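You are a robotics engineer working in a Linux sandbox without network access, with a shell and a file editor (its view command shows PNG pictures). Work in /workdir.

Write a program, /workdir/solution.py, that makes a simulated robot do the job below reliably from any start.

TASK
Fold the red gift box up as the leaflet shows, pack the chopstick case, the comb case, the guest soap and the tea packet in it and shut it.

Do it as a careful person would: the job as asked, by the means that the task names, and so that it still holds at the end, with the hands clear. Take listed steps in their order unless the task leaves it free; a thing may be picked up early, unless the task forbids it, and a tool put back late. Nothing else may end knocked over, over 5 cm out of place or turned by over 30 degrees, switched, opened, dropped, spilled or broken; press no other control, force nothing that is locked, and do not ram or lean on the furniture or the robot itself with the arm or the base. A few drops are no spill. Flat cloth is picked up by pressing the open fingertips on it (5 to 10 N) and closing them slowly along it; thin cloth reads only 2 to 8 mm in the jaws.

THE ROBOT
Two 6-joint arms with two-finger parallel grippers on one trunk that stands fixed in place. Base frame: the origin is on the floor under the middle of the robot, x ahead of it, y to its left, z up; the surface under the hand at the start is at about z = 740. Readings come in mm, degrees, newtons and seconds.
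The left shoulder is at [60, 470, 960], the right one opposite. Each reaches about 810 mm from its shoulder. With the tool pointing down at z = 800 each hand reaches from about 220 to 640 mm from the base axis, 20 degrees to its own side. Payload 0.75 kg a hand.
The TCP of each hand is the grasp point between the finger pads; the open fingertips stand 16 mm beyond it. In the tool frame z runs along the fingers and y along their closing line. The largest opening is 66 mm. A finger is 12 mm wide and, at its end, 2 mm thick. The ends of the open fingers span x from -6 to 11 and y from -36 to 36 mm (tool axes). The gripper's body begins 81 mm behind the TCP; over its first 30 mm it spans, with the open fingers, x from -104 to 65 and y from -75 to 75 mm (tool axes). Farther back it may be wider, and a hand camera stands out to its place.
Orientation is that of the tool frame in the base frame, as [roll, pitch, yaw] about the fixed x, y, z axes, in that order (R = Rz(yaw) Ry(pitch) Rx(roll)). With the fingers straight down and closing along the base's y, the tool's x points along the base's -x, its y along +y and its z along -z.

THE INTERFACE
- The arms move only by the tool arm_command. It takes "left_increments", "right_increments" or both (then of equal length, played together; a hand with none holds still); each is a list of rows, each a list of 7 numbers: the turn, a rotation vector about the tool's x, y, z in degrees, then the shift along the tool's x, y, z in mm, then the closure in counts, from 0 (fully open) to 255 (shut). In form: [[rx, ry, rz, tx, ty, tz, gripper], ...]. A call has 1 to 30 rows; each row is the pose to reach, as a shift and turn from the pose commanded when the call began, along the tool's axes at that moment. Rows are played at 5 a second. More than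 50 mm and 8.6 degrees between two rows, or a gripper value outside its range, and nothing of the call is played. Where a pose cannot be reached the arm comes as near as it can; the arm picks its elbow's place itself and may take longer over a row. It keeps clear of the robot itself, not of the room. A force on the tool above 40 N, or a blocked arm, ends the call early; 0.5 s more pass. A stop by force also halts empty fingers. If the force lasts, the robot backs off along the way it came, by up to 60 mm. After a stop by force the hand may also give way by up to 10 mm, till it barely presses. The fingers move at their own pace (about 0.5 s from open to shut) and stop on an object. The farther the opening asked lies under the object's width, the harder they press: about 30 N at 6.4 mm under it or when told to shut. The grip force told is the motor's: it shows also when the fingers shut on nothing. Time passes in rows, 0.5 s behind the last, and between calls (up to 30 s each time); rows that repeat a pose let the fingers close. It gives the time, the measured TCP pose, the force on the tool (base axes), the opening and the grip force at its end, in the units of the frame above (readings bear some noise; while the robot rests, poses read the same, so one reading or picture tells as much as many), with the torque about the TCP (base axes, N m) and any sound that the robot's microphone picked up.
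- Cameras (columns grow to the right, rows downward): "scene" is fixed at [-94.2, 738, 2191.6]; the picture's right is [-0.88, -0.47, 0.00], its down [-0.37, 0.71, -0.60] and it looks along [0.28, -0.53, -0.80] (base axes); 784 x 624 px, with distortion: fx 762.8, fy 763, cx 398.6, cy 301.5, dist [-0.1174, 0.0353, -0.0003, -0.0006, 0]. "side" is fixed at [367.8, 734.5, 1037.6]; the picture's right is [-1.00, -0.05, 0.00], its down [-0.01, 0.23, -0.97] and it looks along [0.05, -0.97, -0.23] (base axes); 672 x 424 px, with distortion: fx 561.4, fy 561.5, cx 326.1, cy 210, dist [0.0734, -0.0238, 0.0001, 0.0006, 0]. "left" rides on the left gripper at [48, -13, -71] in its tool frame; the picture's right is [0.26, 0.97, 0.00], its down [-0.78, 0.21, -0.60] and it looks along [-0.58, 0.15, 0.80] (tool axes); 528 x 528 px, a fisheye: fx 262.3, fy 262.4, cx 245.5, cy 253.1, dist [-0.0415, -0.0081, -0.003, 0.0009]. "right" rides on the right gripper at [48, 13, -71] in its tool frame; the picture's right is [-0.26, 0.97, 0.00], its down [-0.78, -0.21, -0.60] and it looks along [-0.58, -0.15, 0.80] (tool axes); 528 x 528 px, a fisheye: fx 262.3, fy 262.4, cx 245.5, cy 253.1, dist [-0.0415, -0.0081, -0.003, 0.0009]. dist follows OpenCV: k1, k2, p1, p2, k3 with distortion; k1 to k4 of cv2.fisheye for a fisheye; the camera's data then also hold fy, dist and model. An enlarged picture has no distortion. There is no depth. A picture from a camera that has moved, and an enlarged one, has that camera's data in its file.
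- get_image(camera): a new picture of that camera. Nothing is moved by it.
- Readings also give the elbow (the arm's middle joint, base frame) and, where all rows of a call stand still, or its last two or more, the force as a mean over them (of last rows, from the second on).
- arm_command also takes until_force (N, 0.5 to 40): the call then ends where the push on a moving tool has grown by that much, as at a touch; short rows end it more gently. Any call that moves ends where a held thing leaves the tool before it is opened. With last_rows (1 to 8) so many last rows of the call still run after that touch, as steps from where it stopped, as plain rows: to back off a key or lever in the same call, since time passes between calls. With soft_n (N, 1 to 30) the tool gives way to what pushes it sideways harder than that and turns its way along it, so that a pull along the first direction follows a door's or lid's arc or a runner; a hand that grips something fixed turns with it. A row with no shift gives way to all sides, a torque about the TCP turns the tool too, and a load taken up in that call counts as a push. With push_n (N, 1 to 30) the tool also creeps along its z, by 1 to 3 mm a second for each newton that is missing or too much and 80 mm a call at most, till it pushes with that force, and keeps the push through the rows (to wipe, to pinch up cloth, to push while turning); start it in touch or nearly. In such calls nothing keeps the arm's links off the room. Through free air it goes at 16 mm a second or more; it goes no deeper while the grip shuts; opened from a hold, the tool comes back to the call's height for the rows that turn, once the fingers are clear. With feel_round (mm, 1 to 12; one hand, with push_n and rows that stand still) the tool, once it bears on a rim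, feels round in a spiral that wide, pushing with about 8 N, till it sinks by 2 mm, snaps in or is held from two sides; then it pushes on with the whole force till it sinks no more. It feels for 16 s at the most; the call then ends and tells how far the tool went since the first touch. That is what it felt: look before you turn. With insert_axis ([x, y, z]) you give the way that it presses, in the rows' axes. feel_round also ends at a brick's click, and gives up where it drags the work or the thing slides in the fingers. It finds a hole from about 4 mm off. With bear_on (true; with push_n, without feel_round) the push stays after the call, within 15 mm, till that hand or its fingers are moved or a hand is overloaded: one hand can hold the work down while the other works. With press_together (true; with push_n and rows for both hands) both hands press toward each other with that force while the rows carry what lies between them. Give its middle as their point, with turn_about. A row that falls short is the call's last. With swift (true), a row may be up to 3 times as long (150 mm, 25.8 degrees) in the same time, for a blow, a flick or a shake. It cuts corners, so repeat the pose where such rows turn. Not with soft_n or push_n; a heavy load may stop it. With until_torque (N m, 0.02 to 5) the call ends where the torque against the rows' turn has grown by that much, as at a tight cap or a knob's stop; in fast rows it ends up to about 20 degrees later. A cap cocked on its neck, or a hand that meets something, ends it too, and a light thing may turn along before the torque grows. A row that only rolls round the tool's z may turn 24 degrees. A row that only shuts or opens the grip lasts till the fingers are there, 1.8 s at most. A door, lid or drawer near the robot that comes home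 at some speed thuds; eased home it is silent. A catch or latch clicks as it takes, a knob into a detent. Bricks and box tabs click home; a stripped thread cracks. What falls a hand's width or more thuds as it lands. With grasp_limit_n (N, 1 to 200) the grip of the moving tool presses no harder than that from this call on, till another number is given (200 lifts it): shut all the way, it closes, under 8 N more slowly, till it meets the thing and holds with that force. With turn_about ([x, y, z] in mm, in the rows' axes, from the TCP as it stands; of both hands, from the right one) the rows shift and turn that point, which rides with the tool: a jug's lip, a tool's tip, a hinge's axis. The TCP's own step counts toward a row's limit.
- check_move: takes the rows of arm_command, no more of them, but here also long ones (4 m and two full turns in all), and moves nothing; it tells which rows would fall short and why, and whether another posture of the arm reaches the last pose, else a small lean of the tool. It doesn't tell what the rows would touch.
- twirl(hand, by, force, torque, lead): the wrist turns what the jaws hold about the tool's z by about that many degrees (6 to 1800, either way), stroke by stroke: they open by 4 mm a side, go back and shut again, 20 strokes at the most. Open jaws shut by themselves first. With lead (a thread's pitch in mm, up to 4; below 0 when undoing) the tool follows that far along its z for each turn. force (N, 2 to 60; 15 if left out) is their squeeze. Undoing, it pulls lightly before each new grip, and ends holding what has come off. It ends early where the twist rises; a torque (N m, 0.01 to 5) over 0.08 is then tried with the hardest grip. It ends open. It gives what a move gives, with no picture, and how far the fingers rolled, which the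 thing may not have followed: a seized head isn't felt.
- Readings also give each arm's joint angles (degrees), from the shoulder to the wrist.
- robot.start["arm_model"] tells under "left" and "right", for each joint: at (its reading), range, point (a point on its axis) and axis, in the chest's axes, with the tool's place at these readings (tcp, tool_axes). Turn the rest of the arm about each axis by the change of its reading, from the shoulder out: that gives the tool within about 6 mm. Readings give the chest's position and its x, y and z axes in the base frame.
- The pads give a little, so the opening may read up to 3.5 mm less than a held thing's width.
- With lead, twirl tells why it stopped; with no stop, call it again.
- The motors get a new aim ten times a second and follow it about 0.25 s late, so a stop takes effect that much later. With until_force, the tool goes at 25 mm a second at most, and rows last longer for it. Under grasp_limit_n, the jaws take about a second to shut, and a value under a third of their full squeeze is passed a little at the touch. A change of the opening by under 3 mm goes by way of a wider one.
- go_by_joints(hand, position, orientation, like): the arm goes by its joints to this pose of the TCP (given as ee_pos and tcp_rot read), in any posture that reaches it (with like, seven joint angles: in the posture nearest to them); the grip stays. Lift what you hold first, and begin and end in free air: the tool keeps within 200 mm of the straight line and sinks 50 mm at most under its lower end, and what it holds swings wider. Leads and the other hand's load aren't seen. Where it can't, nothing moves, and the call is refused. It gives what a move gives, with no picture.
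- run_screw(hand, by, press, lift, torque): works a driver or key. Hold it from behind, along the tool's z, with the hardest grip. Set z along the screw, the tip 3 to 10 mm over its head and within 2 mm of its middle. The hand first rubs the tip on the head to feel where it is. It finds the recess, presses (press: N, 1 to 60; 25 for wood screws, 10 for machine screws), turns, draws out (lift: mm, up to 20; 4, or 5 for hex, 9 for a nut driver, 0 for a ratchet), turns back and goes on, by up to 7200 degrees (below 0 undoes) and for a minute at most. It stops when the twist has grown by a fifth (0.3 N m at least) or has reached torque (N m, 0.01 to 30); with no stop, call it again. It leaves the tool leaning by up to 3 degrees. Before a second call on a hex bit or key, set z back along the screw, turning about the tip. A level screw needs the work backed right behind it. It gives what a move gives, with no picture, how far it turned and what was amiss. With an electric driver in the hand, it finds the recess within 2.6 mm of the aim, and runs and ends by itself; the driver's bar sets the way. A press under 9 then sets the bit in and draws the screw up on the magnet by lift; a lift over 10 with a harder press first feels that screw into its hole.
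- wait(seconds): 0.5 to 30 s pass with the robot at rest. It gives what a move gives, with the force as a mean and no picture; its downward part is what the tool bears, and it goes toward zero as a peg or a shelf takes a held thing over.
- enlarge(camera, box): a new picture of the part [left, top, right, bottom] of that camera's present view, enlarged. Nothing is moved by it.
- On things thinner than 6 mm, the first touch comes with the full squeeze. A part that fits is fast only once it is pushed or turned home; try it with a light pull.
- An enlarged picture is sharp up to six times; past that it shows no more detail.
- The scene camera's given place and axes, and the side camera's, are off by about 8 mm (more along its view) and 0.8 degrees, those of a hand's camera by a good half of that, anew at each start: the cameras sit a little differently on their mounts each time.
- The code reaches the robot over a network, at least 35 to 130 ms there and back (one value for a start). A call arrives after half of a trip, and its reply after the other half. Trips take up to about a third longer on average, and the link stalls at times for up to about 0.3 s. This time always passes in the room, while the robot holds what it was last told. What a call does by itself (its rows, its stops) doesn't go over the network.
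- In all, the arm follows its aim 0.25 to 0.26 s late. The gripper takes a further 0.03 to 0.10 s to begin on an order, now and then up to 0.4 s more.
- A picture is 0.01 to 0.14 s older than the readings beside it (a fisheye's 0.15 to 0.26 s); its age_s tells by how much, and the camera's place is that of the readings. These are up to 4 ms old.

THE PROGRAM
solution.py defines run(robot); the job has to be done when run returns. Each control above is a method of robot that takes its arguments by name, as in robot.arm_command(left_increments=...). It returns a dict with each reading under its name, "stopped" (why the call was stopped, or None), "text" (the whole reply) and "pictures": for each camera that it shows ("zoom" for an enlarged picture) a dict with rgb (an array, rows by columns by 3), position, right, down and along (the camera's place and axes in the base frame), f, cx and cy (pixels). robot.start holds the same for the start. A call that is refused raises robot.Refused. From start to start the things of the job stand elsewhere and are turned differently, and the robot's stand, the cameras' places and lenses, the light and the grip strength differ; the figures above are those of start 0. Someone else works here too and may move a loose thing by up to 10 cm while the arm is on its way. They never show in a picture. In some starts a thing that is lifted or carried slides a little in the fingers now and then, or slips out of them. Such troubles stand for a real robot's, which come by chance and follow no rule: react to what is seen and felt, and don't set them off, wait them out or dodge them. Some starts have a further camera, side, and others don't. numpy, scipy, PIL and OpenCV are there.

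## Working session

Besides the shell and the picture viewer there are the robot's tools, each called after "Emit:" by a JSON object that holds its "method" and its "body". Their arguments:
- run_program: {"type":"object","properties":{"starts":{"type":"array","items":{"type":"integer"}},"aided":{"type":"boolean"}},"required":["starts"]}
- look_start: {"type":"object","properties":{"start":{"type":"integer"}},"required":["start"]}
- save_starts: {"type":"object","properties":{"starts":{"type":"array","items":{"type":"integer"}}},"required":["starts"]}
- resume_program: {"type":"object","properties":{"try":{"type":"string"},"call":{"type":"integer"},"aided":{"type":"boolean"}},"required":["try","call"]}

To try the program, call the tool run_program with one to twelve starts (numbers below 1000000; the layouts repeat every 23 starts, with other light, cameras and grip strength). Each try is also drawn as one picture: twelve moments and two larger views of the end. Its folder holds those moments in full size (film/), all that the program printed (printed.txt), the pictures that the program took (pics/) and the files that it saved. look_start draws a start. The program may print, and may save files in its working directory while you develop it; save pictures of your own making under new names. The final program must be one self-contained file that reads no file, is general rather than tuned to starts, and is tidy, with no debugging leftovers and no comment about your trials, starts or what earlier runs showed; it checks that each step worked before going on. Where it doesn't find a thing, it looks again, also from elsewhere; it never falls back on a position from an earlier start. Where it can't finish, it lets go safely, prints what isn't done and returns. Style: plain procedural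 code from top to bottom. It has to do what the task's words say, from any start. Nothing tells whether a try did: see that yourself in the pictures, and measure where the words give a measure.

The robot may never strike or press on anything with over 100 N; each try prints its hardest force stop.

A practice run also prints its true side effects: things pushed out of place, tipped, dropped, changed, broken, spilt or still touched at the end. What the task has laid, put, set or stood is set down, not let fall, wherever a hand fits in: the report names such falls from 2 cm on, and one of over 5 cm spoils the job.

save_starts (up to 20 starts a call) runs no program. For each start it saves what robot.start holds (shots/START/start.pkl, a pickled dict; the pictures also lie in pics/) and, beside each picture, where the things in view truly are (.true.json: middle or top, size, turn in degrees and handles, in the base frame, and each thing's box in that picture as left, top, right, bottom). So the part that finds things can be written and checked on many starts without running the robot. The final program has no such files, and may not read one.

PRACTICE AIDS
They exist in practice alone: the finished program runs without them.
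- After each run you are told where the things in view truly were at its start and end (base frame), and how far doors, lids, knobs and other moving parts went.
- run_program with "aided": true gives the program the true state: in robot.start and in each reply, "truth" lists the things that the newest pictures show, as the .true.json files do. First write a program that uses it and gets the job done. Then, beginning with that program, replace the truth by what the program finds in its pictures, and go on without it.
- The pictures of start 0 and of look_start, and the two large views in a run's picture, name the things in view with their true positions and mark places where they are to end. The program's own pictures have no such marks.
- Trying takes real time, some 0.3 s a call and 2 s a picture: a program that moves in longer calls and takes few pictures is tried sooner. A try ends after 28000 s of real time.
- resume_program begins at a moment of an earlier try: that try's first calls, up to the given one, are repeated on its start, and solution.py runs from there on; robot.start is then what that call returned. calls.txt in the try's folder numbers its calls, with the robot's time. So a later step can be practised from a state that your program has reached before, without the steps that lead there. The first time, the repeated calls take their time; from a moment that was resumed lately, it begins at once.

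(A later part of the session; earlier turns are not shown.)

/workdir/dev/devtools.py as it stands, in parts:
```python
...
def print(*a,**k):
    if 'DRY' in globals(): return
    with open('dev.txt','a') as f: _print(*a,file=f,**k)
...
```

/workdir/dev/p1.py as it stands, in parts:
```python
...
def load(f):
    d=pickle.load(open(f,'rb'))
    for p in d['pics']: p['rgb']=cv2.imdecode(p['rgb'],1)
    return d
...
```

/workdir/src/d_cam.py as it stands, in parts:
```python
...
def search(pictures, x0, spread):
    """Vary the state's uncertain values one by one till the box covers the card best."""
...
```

```bash
cd /workdir; for r in runs/065_*; do if grep -q 'steer' $r/dev.txt; then echo == $r $(grep '^over' $r/dev.txt | head -1); sed -n '/CHECKPOINT close_box/,$p' $r/dev.txt | grep -E '\] steer|NOT DONE' | head -10 | sed -E 's/ F \[[^]]*\]//; s/ front=[0-9.?]*//; s/, 741.0//; s/ +/ /g' | cut -c1-150; fi; done
```

```text
== runs/065_start81 over 11
 [623] steer 93 46 [ 63. 7.9 167.8] lid=-0.5 tuck=50.4 Lwing=87.4 Rwing=87.2 back=85.8 [347.0, -30.0] -1.0 0 gap 63.8
 [624] steer 82 58 [ 36.8 9.2 159.5] lid=7.8 tuck=72.8 Lwing=87.4 Rwing=87.2 back=85.8 [347.0, -30.0] -1.0 0 gap 63.8
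 [625] steer 74 74 [ 24.2 10.2 151.3] lid=12.3 tuck=87.6 Lwing=87.4 Rwing=87.2 back=85.9 [347.0, -30.0] -1.0 0 gap 63.9
 [626] steer 66 88 [ 13.4 9.2 140.4] lid=19.1 tuck=99.2 Lwing=87.4 Rwing=87.2 back=85.9 [346.0, -30.0] 0.0 0 gap 58.0
 [627] steer 60 98 [ 5.7 9.5 132.6] lid=18.1 tuck=99.9 Lwing=87.4 Rwing=87.2 back=86.4 [339.0, -30.0] 0.0 0 gap 57.7
 [631] steer 50 105 [ -4.3 11.6 117.6] lid=12.7 tuck=59.3 Lwing=87.4 Rwing=87.1 back=86.7 [317.0, -30.0] 2.0 0 gap 50.8
 [632] steer 40 107 [-11.5 10.3 102. ] lid=12.1 tuck=69.2 Lwing=87.4 Rwing=87.1 back=86.7 [306.0, -37.0] 0.0 0 gap 50.7
 [633] steer 30 107 [-15.6 10.1 90.4] lid=17.2 tuck=77.1 Lwing=87.4 Rwing=87.1 back=86.7 [303.0, -41.0] -1.0 0 gap 51.3
 [634] steer 18 105 [-16.1 11.1 73.4] lid=22.4 tuck=97.1 Lwing=87.4 Rwing=87.1? back=87.9 [303.0, -41.0] -1.0 0 gap 51.8
NOT DONE shut the lid
== runs/065_start82 over 7
 [610] steer 94 46 [ 60.9 8.7 165.4] lid=-0.7 tuck=52.0 Lwing=95.2 Rwing=87.7 back=87.7 [343.0, -35.0] 0.0 0 gap 63.3
 [611] steer 82 58 [ 36.3 10.5 156.3] lid=8.4 tuck=70.2 Lwing=95.2 Rwing=87.7 back=87.7 [343.0, -35.0] 0.0 0 gap 63.7
 [612] steer 74 74 [ 23.3 11.1 145.8] lid=12.8 tuck=89.8 Lwing=95.2 Rwing=87.7 back=87.8 [341.0, -35.0] 0.0 0 gap 60.4
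 [613] steer 66 88 [ 12.1 10.2 136.5] lid=16.5 tuck=101.9 Lwing=95.2 Rwing=87.6 back=88.5 [339.0, -35.0] 0.0 0 gap 58.6
 [614] steer 60 98 [ 6.8 10.1 128.5] lid=11.0 tuck=107.7 Lwing=95.2 Rwing=87.6 back=88.8 [328.0, -35.0] 0.0 0 gap 57.6
 [618] steer 50 105 [ -4.7 11.2 112.2] lid=5.9 tuck=62.7 Lwing=95.2 Rwing=87.6 back=89.4 [308.0, -37.0] 0.0 0 gap 49.4
 [619] steer 40 107 [ -8.7 9.7 101.7] lid=7.2 tuck=70.7 Lwing=95.2 Rwing=87.6 back=89.4 [303.0, -45.0] 1.0 0 gap 49.7
 [620] steer 30 107 [-16.3 9.2 87.2] lid=12.0 tuck=83.8 Lwing=95.2 Rwing=87.6 back=89.4 [296.0, -50.0] 0.0 0 gap 49.8
 [621] steer 18 105 [-17. 10.8 71.3] lid=20.2 tuck=98.0 Lwing=95.2 Rwing=87.6? back=89.6 [296.0, -50.0] 0.0 0 gap 50.2
NOT DONE shut the lid
== runs/065_start83 over 11
 [613] steer 93 46 [ 61. 8.4 167.4] lid=0.6 tuck=49.4 Lwing=88.1 Rwing=89.4 back=86.5 [347.0, -27.0] -1.0 0 gap 63.3
 [614] steer 82 58 [ 35.8 9.4 158.8] lid=8.2 tuck=74.2 Lwing=88.1 Rwing=89.4 back=86.5 [347.0, -27.0] -1.0 0 gap 63.8
 [615] steer 74 74 [ 22. 9.3 150.6] lid=12.8 tuck=88.1 Lwing=88.1 Rwing=89.4 back=86.5 [347.0, -27.0] -1.0 0 gap 63.3
 [616] steer 66 88 [ 11.9 9.5 141.3] lid=18.1 tuck=99.5 Lwing=88.1 Rwing=89.4 back=86.8 [345.0, -27.0] -1.0 0 gap 57.7
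 [617] steer 60 98 [ 5.1 8.9 133.2] lid=22.9 tuck=107.1 Lwing=88.1 Rwing=89.4 back=87.3 [345.0, -27.0] -1.0 0 gap 53.7
 [621] steer 50 105 [ -5.2 8.1 121.5] lid=29.6 tuck=108.7 Lwing=88.1 Rwing=89.4 back=88.0 [344.0, -27.0] -1.0 0 gap 53.1
 [622] steer 40 107 [ -9.1 9.1 107.3] lid=19.4 tuck=106.3 Lwing=88.1 Rwing=89.4 back=91.4 [328.0, -27.0] -1.0 0 gap 50.5
 [624] steer 30 107 [-15.5 12.2 85.7] lid=22.5 tuck=79.4 Lwing=88.1 Rwing=89.4 back=91.4 [314.0, -27.0] -1.0 0 gap 49.1
 [625] steer 18 105 [-15.3 11.7 76.1] lid=27.7 tuck=92.9 Lwing=88.1 Rwing=89.4 back=91.4 [314.0, -26.0] -2.0 0 gap 49.0
NOT DONE shut the lid
== runs/065_start86 over 11
 [613] steer 94 46 [ 63.1 8.3 167.5] lid=1.0 tuck=51.8 Lwing=91.0 Rwing=89.6 back=85.5 [343.0, -32.0] 0.0 0 gap 63.5
 [614] steer 82 58 [ 36.4 10.4 157.2] lid=9.4 tuck=73.3 Lwing=91.0 Rwing=89.6 back=85.5 [343.0, -32.0] 0.0 0 gap 63.2
 [615] steer 74 74 [ 22.7 11.1 149.7] lid=14.1 tuck=87.2 Lwing=91.0 Rwing=89.6 back=85.6 [343.0, -32.0] 0.0 0 gap 63.7
 [616] steer 66 88 [ 12.4 10.8 140.7] lid=20.8 tuck=97.6 Lwing=91.0 Rwing=89.6 back=85.6 [343.0, -32.0] 0.0 0 gap 57.8
 [617] steer 60 98 [ 4.5 10.2 132.4] lid=27.0 tuck=104.1 Lwing=91.0 Rwing=89.6 back=85.8 [342.0, -32.0] 0.0 0 gap 54.0
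 [621] steer 50 105 [ -7.4 9.7 119.3] lid=36.9 tuck=110.4 Lwing=90.9 Rwing=89.6 back=86.1 [342.0, -32.0] 0.0 0 gap 50.4
 [622] steer 40 107 [-14.8 8. 104.4] lid=48.2 tuck=109.8 Lwing=90.9 Rwing=89.6 back=86.1 [342.0, -32.0] 0.0 0 gap 50.1
 [623] steer 30 107 [-21.8 7.3 87.7] lid=61.5 tuck=108.0 Lwing=90.9 Rwing=89.6 back=86.1 [342.0, -32.0] 0.0 0 gap 50.3
 [624] steer 18 105 [-26.5 6.7 70.2] lid=76.0 tuck=103.7 Lwing=90.9 Rwing=89.6 back=86.1 [343.0, -32.0] 0.0 0 gap 50.3
== runs/065_start89 over 7
 [674] steer 95 46 [ 65.5 8.5 166.5] lid=-0.9 tuck=49.9 Lwing=87.4 Rwing=87.5 back=84.6 [351.0, -27.0] -1.0 0 gap 65.9
 [675] steer 82 58 [ 38.1 10.1 156.1] lid=9.8 tuck=71.7 Lwing=87.4 Rwing=87.5 back=84.6 [351.0, -27.0] -1.0 0 gap 65.9
 [676] steer 74 74 [ 25. 11. 148.2] lid=15.7 tuck=86.0 Lwing=87.4 Rwing=87.4 back=84.7 [351.0, -27.0] -1.0 0 gap 62.5
 [677] steer 66 88 [ 13.1 9.6 136.6] lid=22.0 tuck=98.8 Lwing=87.4 Rwing=87.4 back=85.5 [350.0, -27.0] -1.0 0 gap 58.0
 [678] steer 60 98 [ 6.7 9. 128.4] lid=23.4 tuck=111.0 Lwing=87.4 Rwing=87.4 back=85.7 [345.0, -26.0] -2.0 0 gap 54.1
 [682] steer 50 105 [ -2.6 8.7 116.3] lid=31.7 tuck=120.1 Lwing=87.4 Rwing=87.4 back=85.9 [343.0, -26.0] -1.0 0 gap 50.0
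 [683] steer 40 107 [ -6.2 8.9 104.9] lid=36.5 tuck=122.3 Lwing=87.4 Rwing=87.4 back=85.9 [342.0, -26.0] -1.0 0 gap 50.5
 [684] steer 30 107 [-11.7 8.6 91.2] lid=47.6 tuck=124.7 Lwing=87.4 Rwing=87.4 back=85.9 [342.0, -26.0] -1.0 0 gap 50.4
 [685] steer 18 105 [-20.8 8.3 71.9] lid=67.9 tuck=124.0 Lwing=87.8 Rwing=88.0 back=85.9 [342.0, -26.0] -1.0 0 gap 49.9
== runs/065_start90 over 7
 [608] steer 93 46 [ 59.2 9.2 167. ] lid=0.8 tuck=50.8 Lwing=92.3 Rwing=88.2 back=86.1 [347.0, -36.0] 0.0 0 gap 63.5
 [609] steer 82 58 [ 34.8 11.1 156.4] lid=9.8 tuck=66.5 Lwing=92.3 Rwing=88.2 back=86.1 [347.0, -36.0] 0.0 0 gap 63.7
 [610] steer 74 74 [ 21.3 11.1 148.2] lid=15.6 tuck=80.9 Lwing=92.3 Rwing=88.2 back=86.1 [347.0, -36.0] 0.0 0 gap 63.7
 [611] steer 66 88 [ 11.4 10.6 139.4] lid=21.7 tuck=93.4 Lwing=92.3 Rwing=88.2 back=86.2 [346.0, -36.0] 0.0 0 gap 58.0
 [612] steer 60 98 [ 4.1 9.8 129.9] lid=27.3 tuck=101.4 Lwing=92.3 Rwing=88.2 back=86.4 [346.0, -36.0] 0.0 0 gap 54.2
 [616] steer 50 105 [ -7.8 9.1 117. ] lid=35.4 tuck=112.3 Lwing=92.3 Rwing=88.2 back=86.7 [341.0, -36.0] 0.0 0 gap 49.8
 [617] steer 40 107 [-15.2 8.4 102.1] lid=46.6 tuck=114.2 Lwing=92.3 Rwing=88.2 back=86.7 [341.0, -36.0] 0.0 0 gap 50.2
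 [618] steer 30 107 [-20.6 7.8 88.8] lid=56.8 tuck=115.7 Lwing=92.3 Rwing=88.2 back=86.7 [341.0, -36.0] 0.0 0 gap 50.1
 [619] steer 18 105 [-27.7 7.5 70. ] lid=72.8 tuck=112.7 Lwing=92.3 Rwing=88.2 back=86.7 [341.0, -36.0] 0.0 0 gap 50.1
== runs/065_start92 over 11
 [615] steer 94 46 [ 64.2 9.6 167. ] lid=-0.2 tuck=49.8 Lwing=87.0 Rwing=86.9 back=85.7 [348.0, -23.0] 0.0 0 gap 63.7
 [616] steer 82 58 [ 38.3 9.8 158.8] lid=7.9 tuck=74.3 Lwing=87.0 Rwing=86.9 back=85.7 [348.0, -23.0] 0.0 0 gap 63.9
 [617] steer 74 74 [ 24.5 11.1 150.5] lid=12.6 tuck=88.1 Lwing=87.0 Rwing=86.9 back=85.7 [348.0, -23.0] 0.0 0 gap 64.0
 [618] steer 66 88 [ 13.4 10.6 140.2] lid=19.8 tuck=99.0 Lwing=87.0 Rwing=86.9 back=85.8 [348.0, -23.0] 0.0 0 gap 57.9
 [619] steer 60 98 [ 5.6 9.7 131.8] lid=25.7 tuck=105.6 Lwing=87.0 Rwing=86.9 back=86.1 [348.0, -23.0] 0.0 0 gap 54.1
 [623] steer 50 105 [ -6. 9.5 120.3] lid=34.2 tuck=107.2 Lwing=87.0 Rwing=86.9 back=86.3 [347.0, -23.0] 0.0 0 gap 53.2
 [624] steer 40 107 [-10.5 8.2 105.7] lid=41.7 tuck=119.2 Lwing=87.0 Rwing=86.9 back=87.2 [344.0, -21.0] 0.0 0 gap 48.2
 [625] steer 30 107 [-19.2 8.2 87.3] lid=57.9 tuck=124.6 Lwing=87.7 Rwing=87.9 back=87.8 [342.0, -21.0] 0.0 0 gap 42.3
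 [626] steer 18 105 [-23.8 8.6 66.8] lid=72.1 tuck=112.2 Lwing=87.8 Rwing=88.2 back=88.5 [345.0, -21.0] -1.0 0 gap 53.3
== runs/065_start94 over 7
 [656] steer 94 46 [ 61.3 9.7 165.9] lid=-0.8 tuck=51.2 Lwing=86.9 Rwing=89.6 back=85.7 [345.0, -35.0] -2.0 0 gap 63.5
 [657] steer 82 58 [ 36. 11.5 156.3] lid=10.3 tuck=68.6 Lwing=86.9 Rwing=89.6 back=85.7 [345.0, -35.0] -2.0 0 gap 63.7
 [658] steer 74 74 [ 23.1 11.6 146.3] lid=14.5 tuck=85.6 Lwing=86.9 Rwing=89.6 back=86.2 [345.0, -35.0] -2.0 0 gap 63.9
 [659] steer 66 88 [ 12. 9.5 137. ] lid=21.3 tuck=96.5 Lwing=86.9 Rwing=89.6 back=86.5 [345.0, -35.0] -2.0 0 gap 58.4
 [660] steer 60 98 [ 4.4 10. 127.5] lid=25.2 tuck=106.6 Lwing=86.9 Rwing=89.6 back=87.2 [342.0, -35.0] -2.0 0 gap 54.1
 [664] steer 50 105 [ -5.2 8.5 116.2] lid=32.7 tuck=115.0 Lwing=86.9 Rwing=89.6 back=87.5 [340.0, -35.0] -2.0 0 gap 50.3
 [665] steer 40 107 [-14.4 9.1 103.7] lid=42.9 tuck=114.6 Lwing=86.9 Rwing=89.6 back=87.5 [339.0, -34.0] -2.0 0 gap 50.2
 [666] steer 30 107 [-20.9 7.7 89.4] lid=54.7 tuck=115.4 Lwing=87.7 Rwing=89.6 back=87.6 [339.0, -34.0] -2.0 0 gap 50.1
 [667] steer 18 105 [-26. 6.5 70.5] lid=69.9 tuck=114.5 Lwing=87.8 Rwing=89.6 back=87.6 [339.0, -34.0] -2.0 0 gap 50.1
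== runs/065_start95 over 7
 [628] steer 92 46 [ 56.7 8.5 165.8] lid=-1.3 tuck=51.6 Lwing=91.5 Rwing=86.8 back=87.0 [353.0, -24.0] 0.0 0 gap 66.2
 [629] steer 82 58 [ 34.6 10.2 156.6] lid=8.4 tuck=66.9 Lwing=91.5 Rwing=86.8 back=87.0 [353.0, -24.0] 0.0 0 gap 66.2
 [630] steer 74 74 [ 21.1 11.1 148. ] lid=14.6 tuck=81.9 Lwing=91.5 Rwing=86.8 back=87.0 [353.0, -24.0] 0.0 0 gap 62.0
 [631] steer 66 88 [ 9.5 10. 137.7] lid=21.4 tuck=93.2 Lwing=91.5 Rwing=86.8 back=87.6 [352.0, -24.0] 0.0 0 gap 57.8
 [632] steer 60 98 [ 2.5 8.9 128.9] lid=27.0 tuck=101.6 Lwing=91.5 Rwing=86.8 back=87.8 [352.0, -24.0] 0.0 0 gap 54.5
 [636] steer 50 105 [ -9.3 7.8 115.8] lid=38.8 tuck=106.3 Lwing=91.5 Rwing=86.8 back=87.9 [352.0, -24.0] 0.0 0 gap 49.9
 [637] steer 40 107 [-17.2 7.3 101.9] lid=49.2 tuck=106.7 Lwing=91.5 Rwing=87.7 back=87.9 [352.0, -23.0] 0.0 0 gap 50.0
 [638] steer 30 107 [-23.5 6.2 87.3] lid=60.2 tuck=106.0 Lwing=91.5 Rwing=87.9 back=87.9 [352.0, -23.0] 0.0 0 gap 50.0
 [639] steer 18 105 [-29.5 6.2 68.8] lid=74.6 tuck=101.5 Lwing=91.5 Rwing=88.1 back=87.9 [352.0, -23.0] 0.0 0 gap 50.1
== runs/065_start97 over 11
 [613] steer 93 46 [ 62.3 8.8 167.5] lid=0.0 tuck=50.7 Lwing=88.3 Rwing=86.8 back=85.9 [342.0, -35.0] 0.0 0 gap 63.6
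 [614] steer 82 58 [ 37.2 9.5 158.9] lid=7.9 tuck=73.9 Lwing=88.3 Rwing=86.8 back=85.9 [342.0, -35.0] 0.0 0 gap 63.5
 [615] steer 74 74 [ 23.8 10.2 151.1] lid=12.4 tuck=88.0 Lwing=88.3 Rwing=86.8 back=85.9 [342.0, -35.0] 0.0 0 gap 63.6
 [616] steer 66 88 [ 12.6 9.6 141. ] lid=19.2 tuck=99.3 Lwing=88.3 Rwing=86.8 back=85.9 [341.0, -35.0] 0.0 0 gap 57.8
 [617] steer 60 98 [ 5. 8.5 132.2] lid=25.3 tuck=106.2 Lwing=88.3 Rwing=86.8 back=86.0 [340.0, -35.0] 0.0 0 gap 54.3
 [621] steer 50 105 [ -6.5 8.6 119.2] lid=36.0 tuck=111.2 Lwing=88.3 Rwing=86.8 back=86.1 [340.0, -34.0] 0.0 0 gap 50.6
 [622] steer 40 107 [-14.6 7.3 104.1] lid=47.5 tuck=111.2 Lwing=88.3 Rwing=87.4 back=86.3 [340.0, -34.0] 0.0 0 gap 50.0
 [623] steer 30 107 [-22. 6.7 88.2] lid=60.4 tuck=108.0 Lwing=88.3 Rwing=87.9 back=86.3 [340.0, -34.0] 0.0 0 gap 50.3
 [624] steer 18 105 [-27.2 6.1 69. ] lid=75.9 tuck=103.7 Lwing=88.3 Rwing=88.1 back=86.3 [340.0, -34.0] 0.0 0 gap 50.8
```

```bash
cd /workdir; tail -22 runs/065_start84/dev.txt | cut -c1-200; echo; sed -n '/CHECKPOINT lock_right_side/,$p' runs/065_start93/dev.txt | sed -E 's/, 741.0//; s/ +/ /g' | cut -c1-170 | head -42; grep -c 'NOT DONE' runs/065*/dev.txt; grep 'NOT DONE\|trouble\|TRAVEL' runs/065*/dev.txt | cut -c1-170
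```

```text
  TRAVEL 557 chopstick case left [-50.   -0.7 240. ] lack inf None
Traceback (most recent call last):
  File "solution.py", line 2098, in run
    if phase(step.__name__): step()
                             ~~~~^^
  File "solution.py", line 1916, in pack_things
    transfer(name, lambda: packing_plan(name, (14, 8)))
    ~~~~~~~~^^^^^^^^^^^^^^^^^^^^^^^^^^^^^^^^^^^^^^^^^^^
  File "solution.py", line 1594, in transfer
    if look_down(hand, name) < 40:
       ~~~~~~~~~^^^^^^^^^^^^
  File "solution.py", line 1532, in look_down
    seek(name)
    ~~~~^^^^^^
  File "solution.py", line 1447, in seek
    travel(hand, vec(np.clip(spot[0] - back, 250, 480), spot[1], TABLE + 240), tool(0, 0, 0), OPEN)
    ~~~~~~^^^^^^^^^^^^^^^^^^^^^^^^^^^^^^^^^^^^^^^^^^^^^^^^^^^^^^^^^^^^^^^^^^^^^^^^^^^^^^^^^^^^^^^^^
  File "solution.py", line 1067, in travel
    raise Failed('the %s hand cannot reach %s' % (hand, np.round(p)))
<run_path>.Failed: the left hand cannot reach [300. -36. 980.]

[561 980s] failed | ([348.0, -36.0, 741.0], -1.0, 0) back=86? front=86 Lbackear=90? Lfrontear=90 Linner=89? Louter=90? Ltop=91 Rbackear=90? Rfrontear=90 Rinner=91 Router=90? Rtop=90

CHECKPOINT lock_right_side 393
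 [396] -124 10 [ -7.4 -191.5 17. ] F [3.4 2.1 3.7] Router=-0.0 Rtop=35.1 Rinner=7.0 [411.0, 36.0] -1.0 0 gap 66.0
 [397] -112 13 [ -7. -181.8 19.5] F [-7.4 -6. 1. ] Router=-0.0 Rtop=35.1 Rinner=7.0 [411.0, 36.0] -1.0 0 gap 66.0
 [398] -102 26 [ -8.1 -172.2 29.5] F [-0.5 -0.9 -5. ] Router=-0.0 Rtop=35.1 Rinner=7.0 [412.0, 36.0] -1.0 0 gap 66.0
 [399] -85 41 [ -7.5 -163. 41.4] F [-0.2 -1. -5.8] Router=2.1 Rtop=42.3 Rinner=8.5 [412.0, 36.0] -1.0 0 gap 56.0
 [400] -72 49 [ -7.8 -155. 49. ] F [-0.8 -1.2 -5.9] Router=4.6 Rtop=51.8 Rinner=11.0 [412.0, 37.0, 742.0] -1.0 0 gap 44.0
 [401] -57 51 [ -6.9 -142.8 55.4] F [-5.7 -5.8 0.9] Router=6.9 Rtop=63.4 Rinner=13.8 [412.0, 37.0, 742.0] -1.0 0 gap 40.5
 [402] -41 48 [ -7. -126.2 56.1] F [-6.5 -7.8 2.3] Router=8.1 Rtop=82.8 Rinner=17.3 [412.0, 37.0] -1.0 0 gap 40.5
 [403] -31 34 [ -6.6 -117.8 43.7] F [2. 0.8 3.4] Router=-0.0 Rtop=110.5 Rinner=17.2 [412.0, 37.0] -1.0 0 gap 32.7
 [404] -27 26 [ -7.2 -116.4 34.8] F [2.3 0.8 4.6] Router=-0.0 Rtop=124.0 Rinner=16.3 [412.0, 37.0] -1.0 0 gap 23.8
 [406] -34 38 [ -7.4 -123.1 39.9] F [-0.7 -1.8 -5.4] Router=3.1 Rtop=110.4 Rinner=12.0 [412.0, 37.0] -1.0 0 gap 31.6
 [407] -56 43 [ -8.2 -147.7 45.1] F [-7.1 -7.9 0.8] Router=2.0 Rtop=80.3 Rinner=9.0 [412.0, 37.0] -1.0 0 gap 19.4
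 [408] shut [ -6.9 -157.8 42.9] F [ 7.8 9.2 -0.2] Router=0.4 Rtop=77.8 Rinner=8.9 [413.0, 38.0] -1.0 0 gap 1.0
[412 745s] knee | ([412.0, 39.0, 742.0], -2.0, 0) back=85? front=85? Lbackear=90 Lfrontear=90 Linner=88 Louter=90 Ltop=93 lid=2? Rbackear=87 Rfrontear=86 Rinner=8 Router=
 [413] -70 7 [ -9.5 -140.8 16.6] F [ 5.6 3.9 -2.3] Router=13.1 Rtop=70.2 Rinner=7.7 [412.0, 39.0] -2.0 0 gap 65.9
 [414] -54 7 [ -8.2 -125.3 21.1] F [-5.1 -6.2 3.7] Router=13.1 Rtop=70.2 Rinner=7.7 [412.0, 39.0] -1.0 0 gap 65.9
 [415] -39 26 [ -6.3 -114.2 36.6] F [ 5.8 4.3 -5.6] Router=29.3 Rtop=69.9 Rinner=7.7 [413.0, 39.0] -1.0 0 gap 65.9
 [416] -30 35 [ -6.2 -108.5 45. ] F [ 0.2 -1.8 -6.1] Router=38.3 Rtop=69.9 Rinner=7.7 [413.0, 39.0, 742.0] -1.0 1 gap 65.9
 [417] -21 44 [ -5.6 -98.5 54.4] F [-1. -2. -5.4] Router=52.2 Rtop=69.8 Rinner=7.6 [413.0, 39.0, 742.0] -1.0 1 gap 65.9
 [418] -11 50 [ -6.1 -87.3 64.1] F [-7. -7.6 0.6] Router=65.2 Rtop=69.8 Rinner=7.6 [413.0, 39.0, 744.0] -1.0 1 gap 65.9
 [419] -1 51 [ -5.4 -76.4 65.9] F [-8.1 -9.1 1. ] Router=79.4 Rtop=69.8 Rinner=7.6 [413.0, 39.0, 743.0] -1.0 1 gap 65.9
 BOXMOVED 420 roll [413.0, 39.0, 743.0] -1.0 -> [416.0, 43.0, 742.0] -1.0 1
 [420] -2 50 [ -2.2 -88. 58.2] F [ 9.4 3.8 -0.4] Router=63.8 Rtop=77.9 Rinner=19.5 [416.0, 43.0, 742.0] -1.0 1 gap 59.3
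 [421] -1 38 [ -0.3 -85.1 55.6] F [ -9.7 -13.9 10.8] Router=65.4 Rtop=78.9 Rinner=19.8 [417.0, 44.0] -1.0 0 gap 59.4
 [422] -1 27 [ -0. -80.8 45.3] F [-6.9 -9.5 10.5] Router=72.2 Rtop=-15.8 Rinner=127.7 [417.0, 44.0] -1.0 0 gap 50.6
 [423] -1 17 [ -0.3 -74.5 42.9] F [-4.5 -3.7 14.5] Router=80.7 Rtop=-16.4 Rinner=128.0 [417.0, 44.0] -1.0 0 gap 50.6
 [424] -1 10 [ -0.1 -71.3 41.5] F [-4.3 -4.2 19.2] Router=84.9 Rtop=-15.6 Rinner=127.4 [417.0, 44.0] -1.0 0 gap 50.6
 BOXMOVED 425 roll [417.0, 44.0] -1.0 -> [412.0, 38.0, 741.0] -1.0 0
 [425] 5 19 clicks 0 [ -6. -79.7 41. ] F [ 9.7 18.5 7.8] Router=83.4 Rtop=-12.3 Rinner=125.9 [412.0, 38.0] -1.0 0 gap 50.4
 [426] 5 10 clicks 0 [ -5.6 -78.8 39.6] F [ 0.2 3.5 26.6] Router=84.1 Rtop=-11.9 Rinner=126.6 [412.0, 37.0] -1.0 0 gap 49.9
 [428] 3.5 19 clicks 0 [ -7.7 -82.3 37.9] F [11.2 17.8 5.1] Router=82.4 Rtop=-9.9 Rinner=127.9 [411.0, 36.0] -1.0 0 gap 48.8
 [429] 3.5 10 clicks 0 [ -7.1 -82.2 37.3] F [-4.7 -1.7 27.9] Router=82.6 Rtop=-8.8 Rinner=127.5 [411.0, 36.0] -1.0 0 gap 48.5
 [431] 5.5 19 clicks 0 [ -8.7 -83.7 35.7] F [11.2 18.2 5.2] Router=83.3 Rtop=-9.9 Rinner=129.3 [409.0, 34.0] -1.0 0 gap 48.0
 [432] 5.5 10 clicks 0 [ -8.4 -83.3 34. ] F [-6.9 -6.1 28.1] Router=83.7 Rtop=-8.1 Rinner=128.6 [409.0, 34.0] -1.0 0 gap 48.0
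 [434] 0 19 clicks 0 [ -9.2 -83.8 32.3] F [ 9.8 18.5 1.7] Router=84.6 Rtop=-10.0 Rinner=131.6 [409.0, 33.0] -1.0 0 gap 47.0
 [435] 0 10 clicks 0 [ -9. -83.8 29.6] F [ 0.9 6. 23.3] Router=85.0 Rtop=-5.0 Rinner=129.2 [409.0, 33.0] -1.0 0 gap 46.1
NOT DONE lock right
[443 797s] look right n561/701 [413. 33.3 -1.2] err [ 2.6 -1. -0.3] Router 46/? Rtop 18/? Rinner 70/?
 [447] -30 35 [ -9.2 -102.9 47.5] F [ 8.5 8. -4.1] Router=48.3 Rtop=8.0 Rinner=79.1 [410.0, 35.0, 742.0] -1.0 0 gap 66.0
 [448] -21 44 [ -7.6 -96.7 55.3] F [-0.1 -1. -7. ] Router=56.2 Rtop=8.0 Rinner=79.1 [410.0, 35.0, 742.0] -1.0 1 gap 66.0
 [449] -11 50 [ -6.8 -85.7 65.1] F [-7.3 -7.7 0.7] Router=70.7 Rtop=8.0 Rinner=79.1 [410.0, 35.0, 743.0] -1.0 1 gap 66.0
 [450] -1 51 [ -5.6 -75.8 67.2] F [-7.2 -8.5 0.9] Router=83.0 Rtop=8.0 Rinner=79.1 [410.0, 35.0, 743.0] -1.0 1 gap 66.0
runs/065_start81/dev.txt:3
runs/065_start82/dev.txt:3
runs/065_start83/dev.txt:1
runs/065_start84/dev.txt:0
runs/065_start86/dev.txt:0
runs/065_start89/dev.txt:0
runs/065_start90/dev.txt:0
runs/065_start92/dev.txt:0
runs/065_start93/dev.txt:3
runs/065_start94/dev.txt:1
runs/065_start95/dev.txt:0
runs/065_start97/dev.txt:0
runs/065_start81/dev.txt:NOT DONE shut the lid
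runs/065_start81/dev.txt:NOT DONE shut the lid
runs/065_start81/dev.txt:NOT DONE shut the lid
runs/065_start82/dev.txt:  TRAVEL 89 chopstick case left [179.3 240.2 106.4] lack 20 41
runs/065_start82/dev.txt:NOT DONE shut the lid
runs/065_start82/dev.txt:NOT DONE shut the lid
runs/065_start82/dev.txt:NOT DONE shut the lid
runs/065_start83/dev.txt:NOT DONE shut the lid
runs/065_start84/dev.txt:trouble with the comb case: the jaws did not close on it
runs/065_start84/dev.txt:  TRAVEL 116 guest soap left [111.2 282.9 107.1] lack 15 37
runs/065_start84/dev.txt:  TRAVEL 557 chopstick case left [-50.   -0.7 240. ] lack inf None
runs/065_start86/dev.txt:  TRAVEL 516 chopstick case left [-40.   0. 105.] lack 8 53
runs/065_start86/dev.txt:  TRAVEL 545 fold_tuck left [  8.4 260.1 235. ] lack 6 13
runs/065_start89/dev.txt:trouble with the tea packet: the jaws did not close on it
runs/065_start89/dev.txt:  TRAVEL 606 fold_tuck left [  6.9 260.1 235. ] lack 5 12
runs/065_start93/dev.txt:NOT DONE lock right
runs/065_start93/dev.txt:NOT DONE lock right
runs/065_start93/dev.txt:NOT DONE lock right
runs/065_start94/dev.txt:  TRAVEL 91 guest soap left [-43.9 220.2 105. ] lack 10 35
runs/065_start94/dev.txt:NOT DONE raise the left flap
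runs/065_start94/dev.txt:  TRAVEL 524 comb case right [  36.5 -504.7   85. ] lack 16 19
runs/065_start94/dev.txt:  TRAVEL 588 fold_tuck left [  5.5 260.1 235. ] lack 7 13
runs/065_start95/dev.txt:  TRAVEL 106 guest soap left [277.8 154.1 107.1] lack 18 34
runs/065_start95/dev.txt:  TRAVEL 489 tea packet right [-40.  -41.6 105. ] lack 10 34
runs/065_start95/dev.txt:  TRAVEL 531 chopstick case left [-40.  -0. 105.] lack 5 35
runs/065_start97/dev.txt:  TRAVEL 545 fold_tuck left [  5.1 260.1 235. ] lack 8 10
```

```bash
cd /workdir; cat dev/rolls.py; python3 dev/rolls.py R '065*' | cut -c1-260; python3 dev/rolls.py L '065*' | cut -c1-260; grep -h '\] knee' runs/065_start93/dev.txt | cut -c1-260;  grep -E 'look' runs/065_start93/dev.txt | tail -8 | cut -c1-160; sed -n '/plan chopstick/,$p' runs/065_start84/dev.txt | tail -32 | head -14 | cut -c1-170
```

```text
import sys,re,glob
for d in sorted(sum([glob.glob('runs/'+p) for p in sys.argv[2:]],[])):
    L=open(d+'/dev.txt').read().split('\n')
    ks=[i for i,l in enumerate(L) if '] knee' in l]
    for i in ks:
        m=[l for l in L[i+1:i+40] if re.match(r'\s+\[\d+\] (-?\d+ -?\d+|[\d.]+ \d+ clicks)',l)]
        side='L' if 'Louter' in m[0] else 'R'
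        if side not in sys.argv[1]: continue
        out=[]
        for l in m[:13]:
            g=re.match(r'\s+\[\d+\] (.*?) \[(.*?)\] F \[(.*?)\].*outer=([-\d.]+).*top=([-\d.]+).*inner=([-\d.]+)',l)
            if not g: continue
            p=[float(x) for x in g[2].split()]
            out.append('%s:%.0f,%.0f|%.0f,%.0f,%.0f'%(g[1].replace(' clicks ','c').replace(' ','/'),abs(p[1]),p[2],float(g[4]),float(g[5]),float(g[6])))
        print(d[5:].replace('_start',':'),side,' '.join(out[2:11]))
065:81 R -39/26:113,38|32,71,7 -30/35:106,47|43,71,7 -21/44:95,57|57,71,7 -11/50:85,63|70,71,7 -1/51:75,65|82,71,7 -2/50:80,59|85,72,7 -1/38:80,48|84,88,8 -1/27:82,37|87,89,29 -1/17:85,20|90,102,47
065:82 R -39/26:114,39|32,71,8 -30/35:107,48|44,71,8 -21/44:97,57|57,71,8 -11/50:85,65|70,71,8 -1/51:76,66|82,71,8 -2/50:82,60|84,73,8 -1/38:80,50|83,87,9 -1/27:82,36|88,94,25 -1/17:85,22|90,102,45
065:83 R -39/26:114,36|32,71,8 -30/35:108,43|41,70,8 -21/44:98,52|55,70,8 -11/50:86,63|70,70,8 -1/51:76,66|83,70,8 -2/50:81,60|86,72,7 -1/38:80,51|86,84,8 -1/27:81,36|90,100,17 -1/17:85,23|90,103,42
065:84 R -39/26:114,38|31,69,8 -30/35:108,47|42,69,8 -21/44:96,58|58,69,8 -11/50:86,66|70,69,8 -1/51:76,67|82,69,8 -2/50:81,61|86,70,8 -1/38:81,50|83,87,10 -1/27:81,36|88,92,27 -1/17:85,22|90,101,45
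065:86 R -39/26:113,38|34,72,7 -30/35:106,48|44,72,7 -21/44:96,57|58,72,7 -11/50:86,64|70,72,7 -1/51:77,66|82,72,7 -2/50:81,60|86,72,7 -1/38:81,48|85,88,9 -1/27:81,34|90,99,21 -1/17:85,21|90,101,47
065:89 R -39/26:114,37|30,72,6 -30/35:106,47|43,72,6 -21/44:98,56|54,72,6 -11/50:86,65|68,72,6 -1/51:76,68|81,72,6 -2/50:82,60|82,76,6 -1/38:80,50|83,88,8 -1/27:80,39|89,85,31 -1/17:84,23|89,94,53
065:90 R -39/26:113,37|33,71,8 -30/35:106,45|44,71,8 -21/44:96,54|57,71,8 -11/50:84,63|72,71,8 -1/51:76,65|82,71,8 -2/50:82,58|84,74,8 -1/38:80,48|84,87,9 -1/27:81,34|89,100,20 -1/17:85,20|90,101,49
065:92 R -39/26:113,38|33,70,8 -30/35:107,46|43,70,8 -21/44:97,55|56,70,8 -11/50:85,64|71,70,8 -1/51:76,66|82,70,8 -2/50:82,60|84,73,8 -1/38:80,49|85,86,10 -1/27:81,36|88,94,25 -1/17:85,22|90,101,46
065:93 R -39/26:114,37|29,70,8 -30/35:108,45|38,70,8 -21/44:98,54|52,70,8 -11/50:87,64|65,70,8 -1/51:76,66|79,70,8 -2/50:88,58|64,78,20 -1/38:85,56|65,79,20 -1/27:81,45|72,-16,128 -1/17:74,43|81,-16,128
065:94 R -39/26:115,37|31,72,8 -30/35:106,46|44,72,8 -21/44:98,54|56,72,8 -11/50:86,62|70,72,8 -1/51:75,64|84,72,8 -2/50:81,59|86,73,8 -1/38:81,48|84,88,9 -1/27:81,35|88,94,25 -1/17:85,20|90,102,48
065:95 R -39/26:114,38|32,71,8 -30/35:107,47|44,71,8 -21/44:97,56|57,71,8 -11/50:86,65|70,71,8 -1/51:76,67|82,71,8 -2/50:81,61|85,72,8 -1/38:80,49|84,88,9 -1/27:80,36|88,99,19 -1/17:86,22|89,100,49
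065:97 R -39/26:115,37|31,71,6 -30/35:107,47|43,71,6 -21/44:97,56|56,71,6 -11/50:85,64|70,71,6 -1/51:76,66|82,71,6 -2/50:81,62|85,72,6 -1/38:80,49|84,88,8 -1/27:81,36|88,100,18 -1/17:85,21|89,100,47
065:81 L -39/26:113,38|35,68,7 -30/35:105,47|48,68,7 -21/44:95,57|62,68,7 -11/50:85,62|75,68,7 -1/51:76,65|86,68,7 -2/50:80,62|90,68,7 -1/38:81,48|88,84,10 -1/27:82,36|91,84,32 -1/17:87,21|90,92,54
065:82 L -39/26:111,38|36,68,7 -30/35:103,48|50,68,7 -21/44:94,58|63,68,7 -11/50:84,63|77,68,7 -1/51:74,65|88,68,7 -2/50:80,60|89,69,7 -1/38:79,50|90,80,9 -1/27:81,35|91,88,28 -1/17:87,22|90,93,53
065:83 L -39/26:112,39|37,70,8 -30/35:104,49|50,70,8 -21/44:95,58|62,70,8 -11/50:86,64|74,70,8 -1/51:77,66|85,70,8 -2/50:80,62|90,69,8 -1/38:80,48|89,83,11 -1/27:82,34|91,91,28 -1/17:87,21|90,96,51
065:84 L -39/26:112,38|36,73,7 -30/35:103,48|50,72,7 -21/44:95,57|62,72,7 -11/50:84,64|76,72,7 -1/51:75,66|87,72,7 -2/50:81,59|87,72,7 -1/38:79,50|89,82,8 -1/27:81,36|91,89,27 -1/17:87,20|89,96,51
065:86 L -39/26:112,39|37,73,6 -30/35:103,48|51,73,6 -21/44:95,58|63,73,6 -11/50:85,64|76,73,6 -1/51:75,66|88,73,6 -2/50:81,60|89,72,6 -1/38:80,50|90,81,8 -1/27:82,36|91,89,27 -1/17:87,22|91,92,53
065:89 L -39/26:111,38|38,73,4 -30/35:103,47|51,73,4 -21/44:94,56|64,73,4 -11/50:84,63|78,72,4 -1/51:75,66|88,72,4 -2/50:80,60|91,69,4 -1/38:80,49|90,78,12 -1/27:82,37|91,70,46 -1/17:88,20|90,78,70
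065:90 L -39/26:112,39|37,70,7 -30/35:107,47|46,70,7 -21/44:96,57|60,70,7 -11/50:86,63|73,70,7 -1/51:77,66|84,70,7 -2/50:81,61|88,69,7 -1/38:81,49|86,85,8 -1/27:83,36|90,89,28 -1/17:87,21|90,99,49
065:92 L -39/26:111,39|38,72,6 -30/35:104,48|50,72,6 -21/44:94,57|63,72,6 -11/50:84,63|76,72,6 -1/51:74,64|88,72,6 -2/50:80,60|90,69,6 -1/38:79,48|90,81,10 -1/27:81,36|91,84,32 -1/17:87,20|90,92,57
065:93 L -39/26:112,41|39,70,6 -30/35:107,48|47,70,6 -21/44:98,57|60,70,6 -11/50:88,63|73,70,6 -1/51:76,65|86,70,6 -2/50:80,63|90,69,6 -1/38:82,48|87,82,13 -1/27:84,37|90,78,39 -1/17:88,21|90,91,56
065:94 L -39/26:113,38|36,71,6 -30/35:104,48|50,71,6 -21/44:95,56|62,71,6 -11/50:85,65|76,70,6 -1/51:76,67|86,70,6 -2/50:81,62|88,70,6 -1/38:80,50|89,80,7 -1/27:82,37|91,89,23 -1/17:86,22|90,98,45
065:95 L -39/26:112,40|39,69,8 -30/35:104,48|51,69,8 -21/44:95,58|63,69,8 -11/50:86,64|76,69,8 -1/51:76,66|87,69,8 -2/50:81,61|89,69,8 -1/38:80,50|89,80,9 -1/27:82,35|91,91,24 -1/17:87,21|90,100,45
065:97 L -39/26:112,38|37,71,7 -30/35:105,46|48,71,7 -21/44:95,57|62,71,7 -11/50:86,63|75,71,7 -1/51:75,65|88,71,7 -2/50:80,61|89,70,7 -1/38:80,48|89,82,10 -1/27:82,35|91,86,32 -1/17:88,20|90,94,54
[344 615s] knee | ([375.0, -98.0, 741.0], 2.0, 0) back=85? front=85 Lbackear=85 Lfrontear=86 Linner=6 Louter=19 Ltop=71 lid=2? Rinner=7? Rtop=36
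[412 745s] knee | ([412.0, 39.0, 742.0], -2.0, 0) back=85? front=85? Lbackear=90 Lfrontear=90 Linner=88 Louter=90 Ltop=93 lid=2? Rbackear=87 Rfrontear=86 Rinner=8 Router=13 Rtop=70
[325 583s] look left n622/667 [379.3 -99.    1.8] err [ 3.  -1.3 -0.2] Ltop 29/?
[366 648s] look right n581/674 [381.3 -99.6   1.3] err [ 3.  -0.9  0.3] back 85/85
[372 656s] look right n553/647 [414.6  31.   -0.8] err [ 3.2 -1.3  0.2] back 85/85
[382 679s] look right n546/639 [415.4  33.3  -0.8] err [ 3.1 -1.   0.2] front 85/85 back 86/85 Rbackear 85/87
[393 713s] look right n568/645 [415.6  35.2  -1.1] err [ 3.2 -1.1 -0.1] front 85/85 back 86/85 Rfrontear 85/86
[443 797s] look right n561/701 [413.   33.3  -1.2] err [ 2.6 -1.  -0.3] Router 46/? Rtop 18/? Rinner 70/?
[474 857s] look right n544/696 [412.9  34.3  -1.5] err [ 2.5 -0.  -0.6] Ltop 90/97 Linner 90/84 Router 50/? Rtop 2/? Rinner 88/?
[504 916s] look right n547/688 [413.3  35.2  -1.5] err [ 1.9 -1.1 -0.5] Ltop 90/97 Linner 90/84 Router 51/? Rtop 6/? Rinner 77/?
  plan chopstick case [366. 228.  19.] (('left', (0, 0, 0)), array([335.6, -35.5, 764.5]))
  [537] find chopstick case 1 pics 0.69 0.96 [369.5 227.5  19. ] err [ 4.6 -2.2 -0.4]
  [540] took [ 14.9 264.3   3.3] F [ 1.3 -2.4  7.2]  [348.0, -36.0, 741.0] -1.0 0 gap 25.1
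  [544] down [-12.6   0.1  23.6] F [-3.8  7.3  6.8]  [348.0, -36.0, 741.0] -1.0 0 gap 25.1
  [549] find chopstick case 1 pics 0.24 0.49 [348. -70. 118.] err [-35.1   4.4  27.6]
  [553] find chopstick case 2 pics 0.35 0.42 [284. -47.  91.] err [-9.2 51.6  0.6]
  [557] find chopstick case 3 pics 0.34 0.39 [288. -45.  90.] err [-8.1 47.4 -0.4]
  TRAVEL 557 chopstick case left [-50.   -0.7 240. ] lack inf None
Traceback (most recent call last):
  File "solution.py", line 2098, in run
    if phase(step.__name__): step()
                             ~~~~^^
  File "solution.py", line 1916, in pack_things
    transfer(name, lambda: packing_plan(name, (14, 8)))
```

```bash
cd /workdir; cat > dev/u1.py <<'E'
import re,glob,sys,numpy as np
for side in ('left','right'):
  for d in sorted(glob.glob('runs/065*')+glob.glob('runs/061*')):
    L=open(d+'/dev.txt').read().split('\n')
    k=[i for i,l in enumerate(L) if 'CHECKPOINT lock_%s_side'%side in l]
    if not k: continue
    k=k[0]; lk=[l for l in L[:k] if ' look ' in l][-1]
    est=[float(x) for x in re.search(r'n\d+/\d+ \[(.*?)\]',lk)[1].split()]; err=[float(x) for x in re.search(r'err \[(.*?)\]',lk)[1].split()]
    out=[]
    for key in ('-124 10','-57 51','-27 26','shut','-5[45] ','-30 35|-34 39','-1 5[12]','-2 50','-1 27','5 10 clicks'):
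        m=[l for l in L[k:k+45] if re.search(r'\] (%s)'%key,l)]
        if m:
            g=re.search(r'\[(\d+\.\d), (-?\d+\.\d), (\d+\.\d)\] (-?[\d.]+)',m[0]); out.append('%s,%s,%d'%(int(float(g[1])),int(float(g[2])),float(g[3])-741))
    print(side[0],d[5:],'err',err[:2],' '.join(out))
E
python3 dev/u1.py | grep -v '^l 061'
```

```text
l 065_start81 err [1.9, -0.3] 376,-101,0 376,-101,0 376,-101,0 376,-101,0 376,-101,0 376,-101,0 376,-101,0 376,-101,0 376,-101,0 376,-101,0
l 065_start82 err [2.0, 1.0] 376,-93,0 376,-93,0 376,-93,0 376,-93,0 376,-93,0 376,-93,0 376,-93,0 376,-93,0 376,-93,0 376,-93,0
l 065_start83 err [2.1, -2.5] 379,-93,0 379,-93,0 379,-93,0 380,-94,0 380,-94,0 380,-94,0 380,-94,0 380,-94,0 380,-94,0 380,-94,0
l 065_start84 err [1.4, -1.1] 372,-92,0 372,-92,0 372,-92,0 372,-92,0 372,-92,0 372,-92,0 372,-92,0 372,-92,0 372,-92,0 371,-92,0
l 065_start86 err [5.9, 4.2] 379,-94,0 379,-94,0 379,-94,0 379,-93,0 380,-93,0 380,-93,0 380,-93,0 380,-93,0 380,-93,0 379,-93,0
l 065_start89 err [2.4, -2.6] 373,-100,0 373,-100,0 373,-100,0 373,-100,0 373,-100,0 373,-100,0 373,-100,0 373,-100,0 373,-100,0 373,-101,0
l 065_start90 err [5.5, 2.4] 372,-97,0 373,-97,0 373,-97,0 372,-97,0 372,-97,0 373,-97,0 373,-97,0 373,-97,0 373,-97,0 372,-96,0
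l 065_start92 err [2.8, -1.4] 381,-103,0 381,-103,0 381,-103,0 381,-103,0 381,-103,0 381,-103,0 381,-103,0 382,-103,0 382,-103,0 382,-104,0
l 065_start93 err [3.0, -1.3] 375,-98,0 375,-98,0 375,-98,0 376,-98,0 375,-98,0 375,-98,0 375,-98,0 376,-98,0 376,-98,0 377,-99,0
l 065_start94 err [3.7, 3.8] 376,-97,0 376,-97,0 376,-97,0 376,-97,0 376,-97,0 376,-97,0 376,-97,0 376,-97,0 376,-97,0 377,-97,0
l 065_start95 err [0.3, -2.9] 381,-93,0 381,-93,0 381,-93,0 382,-93,0 382,-93,0 382,-93,0 382,-93,0 382,-93,0 382,-93,0 382,-93,0
l 065_start97 err [4.1, -1.4] 371,-96,0 371,-96,0 371,-96,0 371,-96,0 371,-96,0 371,-96,0 371,-96,0 372,-96,0 372,-96,0 373,-97,0
r 061_start69 err [3.0, -0.8] 419,44,0 419,44,0 419,44,0 419,44,0 417,44,0 419,45,0 419,45,0 419,45,0 419,45,0 417,42,0
r 061_start70 err [3.1, -0.9] 413,44,0 413,44,0 413,44,0 414,46,0 413,46,0 414,46,0 415,46,0 415,46,0 415,46,0 412,44,0
r 061_start71 err [1.6, -0.2] 416,36,0 416,36,0 417,36,0 417,37,0 417,37,0 419,39,0 420,39,0 420,39,0 420,40,0
r 061_start72 err [3.9, -3.0] 421,44,0 422,44,0 422,45,0 422,46,0 423,46,0 423,46,0 423,46,0 423,46,0 423,46,0 422,45,0
r 061_start74 err [6.0, -0.5] 413,43,0 413,43,0 414,43,0 414,44,0 415,45,0 417,46,1 417,46,0 417,46,0 417,46,0 414,44,0
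r 061_start75 err [4.0, -2.8] 416,49,0 416,49,0 417,50,0 417,50,0 416,50,0 416,50,0 417,50,0 417,50,0 417,50,0 415,48,0
r 061_start76 err [2.6, -0.2] 421,44,0 421,44,0 421,45,0 421,44,0 420,43,0 421,45,0 421,45,0 421,45,0 422,45,0 420,43,0
r 061_start80 err [2.6, -0.4] 422,46,0 422,46,0 422,46,0 422,47,0 422,47,0 422,47,0 423,47,0 423,47,0 423,47,0 420,45,0
r 065_start81 err [1.1, -0.0] 414,34,0 414,35,0 415,35,0 416,36,0 416,36,0 416,37,0 416,37,1 417,37,0 417,37,0 415,35,0
r 065_start82 err [3.1, -0.4] 413,39,0 413,39,0 413,39,0 413,40,0 414,40,0 415,41,0 415,41,1 415,41,0 415,41,0 413,39,0
r 065_start83 err [3.8, -4.0] 414,51,0 415,51,0 415,51,0 415,51,0 414,51,0 415,51,0 415,51,2 415,51,0 415,52,0 413,49,0
r 065_start84 err [1.7, -2.2] 417,45,0 418,45,0 418,45,0 418,45,0 418,45,1 419,47,1 420,47,1 419,47,1 419,46,1 417,43,1
r 065_start86 err [5.6, 3.5] 414,41,0 414,41,0 414,41,0 414,41,0 414,41,0 414,42,1 415,42,2 414,42,0 414,42,0 412,39,0
r 065_start89 err [1.1, -2.0] 413,35,0 413,35,0 413,35,0 414,37,0 413,37,0 414,37,0 414,37,2 414,37,0 414,37,0 412,36,0
r 065_start90 err [4.1, 1.9] 417,39,0 417,39,0 417,39,0 417,40,0 417,40,0 417,40,0 418,41,1 418,41,0 418,41,0 416,38,0
r 065_start92 err [1.8, -1.6] 420,44,0 420,44,0 421,44,0 419,43,0 420,44,0 421,45,0 421,45,1 421,45,0 421,45,0 419,43,0
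r 065_start93 err [3.2, -1.1] 411,36,0 412,37,1 412,37,0 413,38,0 412,39,0 413,39,1 413,39,2 416,43,1 417,44,0 412,37,0
r 065_start94 err [2.7, 3.7] 414,29,0 414,29,0 414,29,0 414,29,0 415,30,0 416,30,0 416,30,1 416,30,0 416,31,0 415,30,0
r 065_start95 err [1.2, -4.1] 418,42,0 418,42,0 418,42,0 418,43,0 418,43,0 419,43,0 419,44,1 419,44,0 419,44,0 418,44,0
r 065_start97 err [5.3, -1.2] 414,42,0 414,43,0 414,43,0 414,44,0 414,44,0 415,44,1 415,45,2 415,45,1 415,45,0 414,43,0
```

```bash
cd /workdir; ls runs/065_start84/item_05*; cat dev/vd.py; python3 - <<'E'
import sys; sys.path.insert(0,'/workdir/dev'); from p1 import *
ims=[]
for f in ('item_0549','item_0553'):
    d=load('/workdir/runs/065_start84/%s.pkl'%f); ims.append(d['pics'][0]['rgb'][:,:,::-1])
cv2.imwrite('/workdir/pics/v.png',np.hstack(ims))
E
```

```text
runs/065_start84/item_0508.pkl
runs/065_start84/item_0516.pkl
runs/065_start84/item_0529.pkl
runs/065_start84/item_0537.pkl
runs/065_start84/item_0549.pkl
runs/065_start84/item_0553.pkl
runs/065_start84/item_0557.pkl
"""vd.py run:call:index ... -> pics/v.png"""
import cv2,numpy as np,pickle,glob,sys
ims=[]; H=int(sys.argv[1])
for a in sys.argv[2:]:
    r,n,i=a.split(':'); fs=sorted(glob.glob('/workdir/runs/*%s/dump_*.pkl'%r)); fs=[f for f in fs if f.split('/')[3]==fs[-1].split('/')[3]]
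    f=min(fs,key=lambda f:abs(int(f[-8:-4])-int(n))); d=pickle.load(open(f,'rb'))
    im=cv2.imdecode(d['pics'][int(i)]['rgb'],1)[:,:,::-1]; im=cv2.resize((255*(im/255.)**0.7).astype(np.uint8),(int(H*im.shape[1]/im.shape[0]),H),interpolation=cv2.INTER_AREA)
    cv2.putText(im,'%s %s'%(r,f[-8:-4]),(5,20),0,.6,(0,255,255),2); ims.append(im)
rows=[[]]
for im in ims:
    if sum(i.shape[1] for i in rows[-1])+im.shape[1]>1700: rows.append([])
    rows[-1].append(im)
rows=[np.hstack(r) for r in rows]; W=max(r.shape[1] for r in rows)
cv2.imwrite('/workdir/pics/v.png',np.vstack([np.pad(r,((0,0),(0,W-r.shape[1]),(0,0))) for r in rows]))
```

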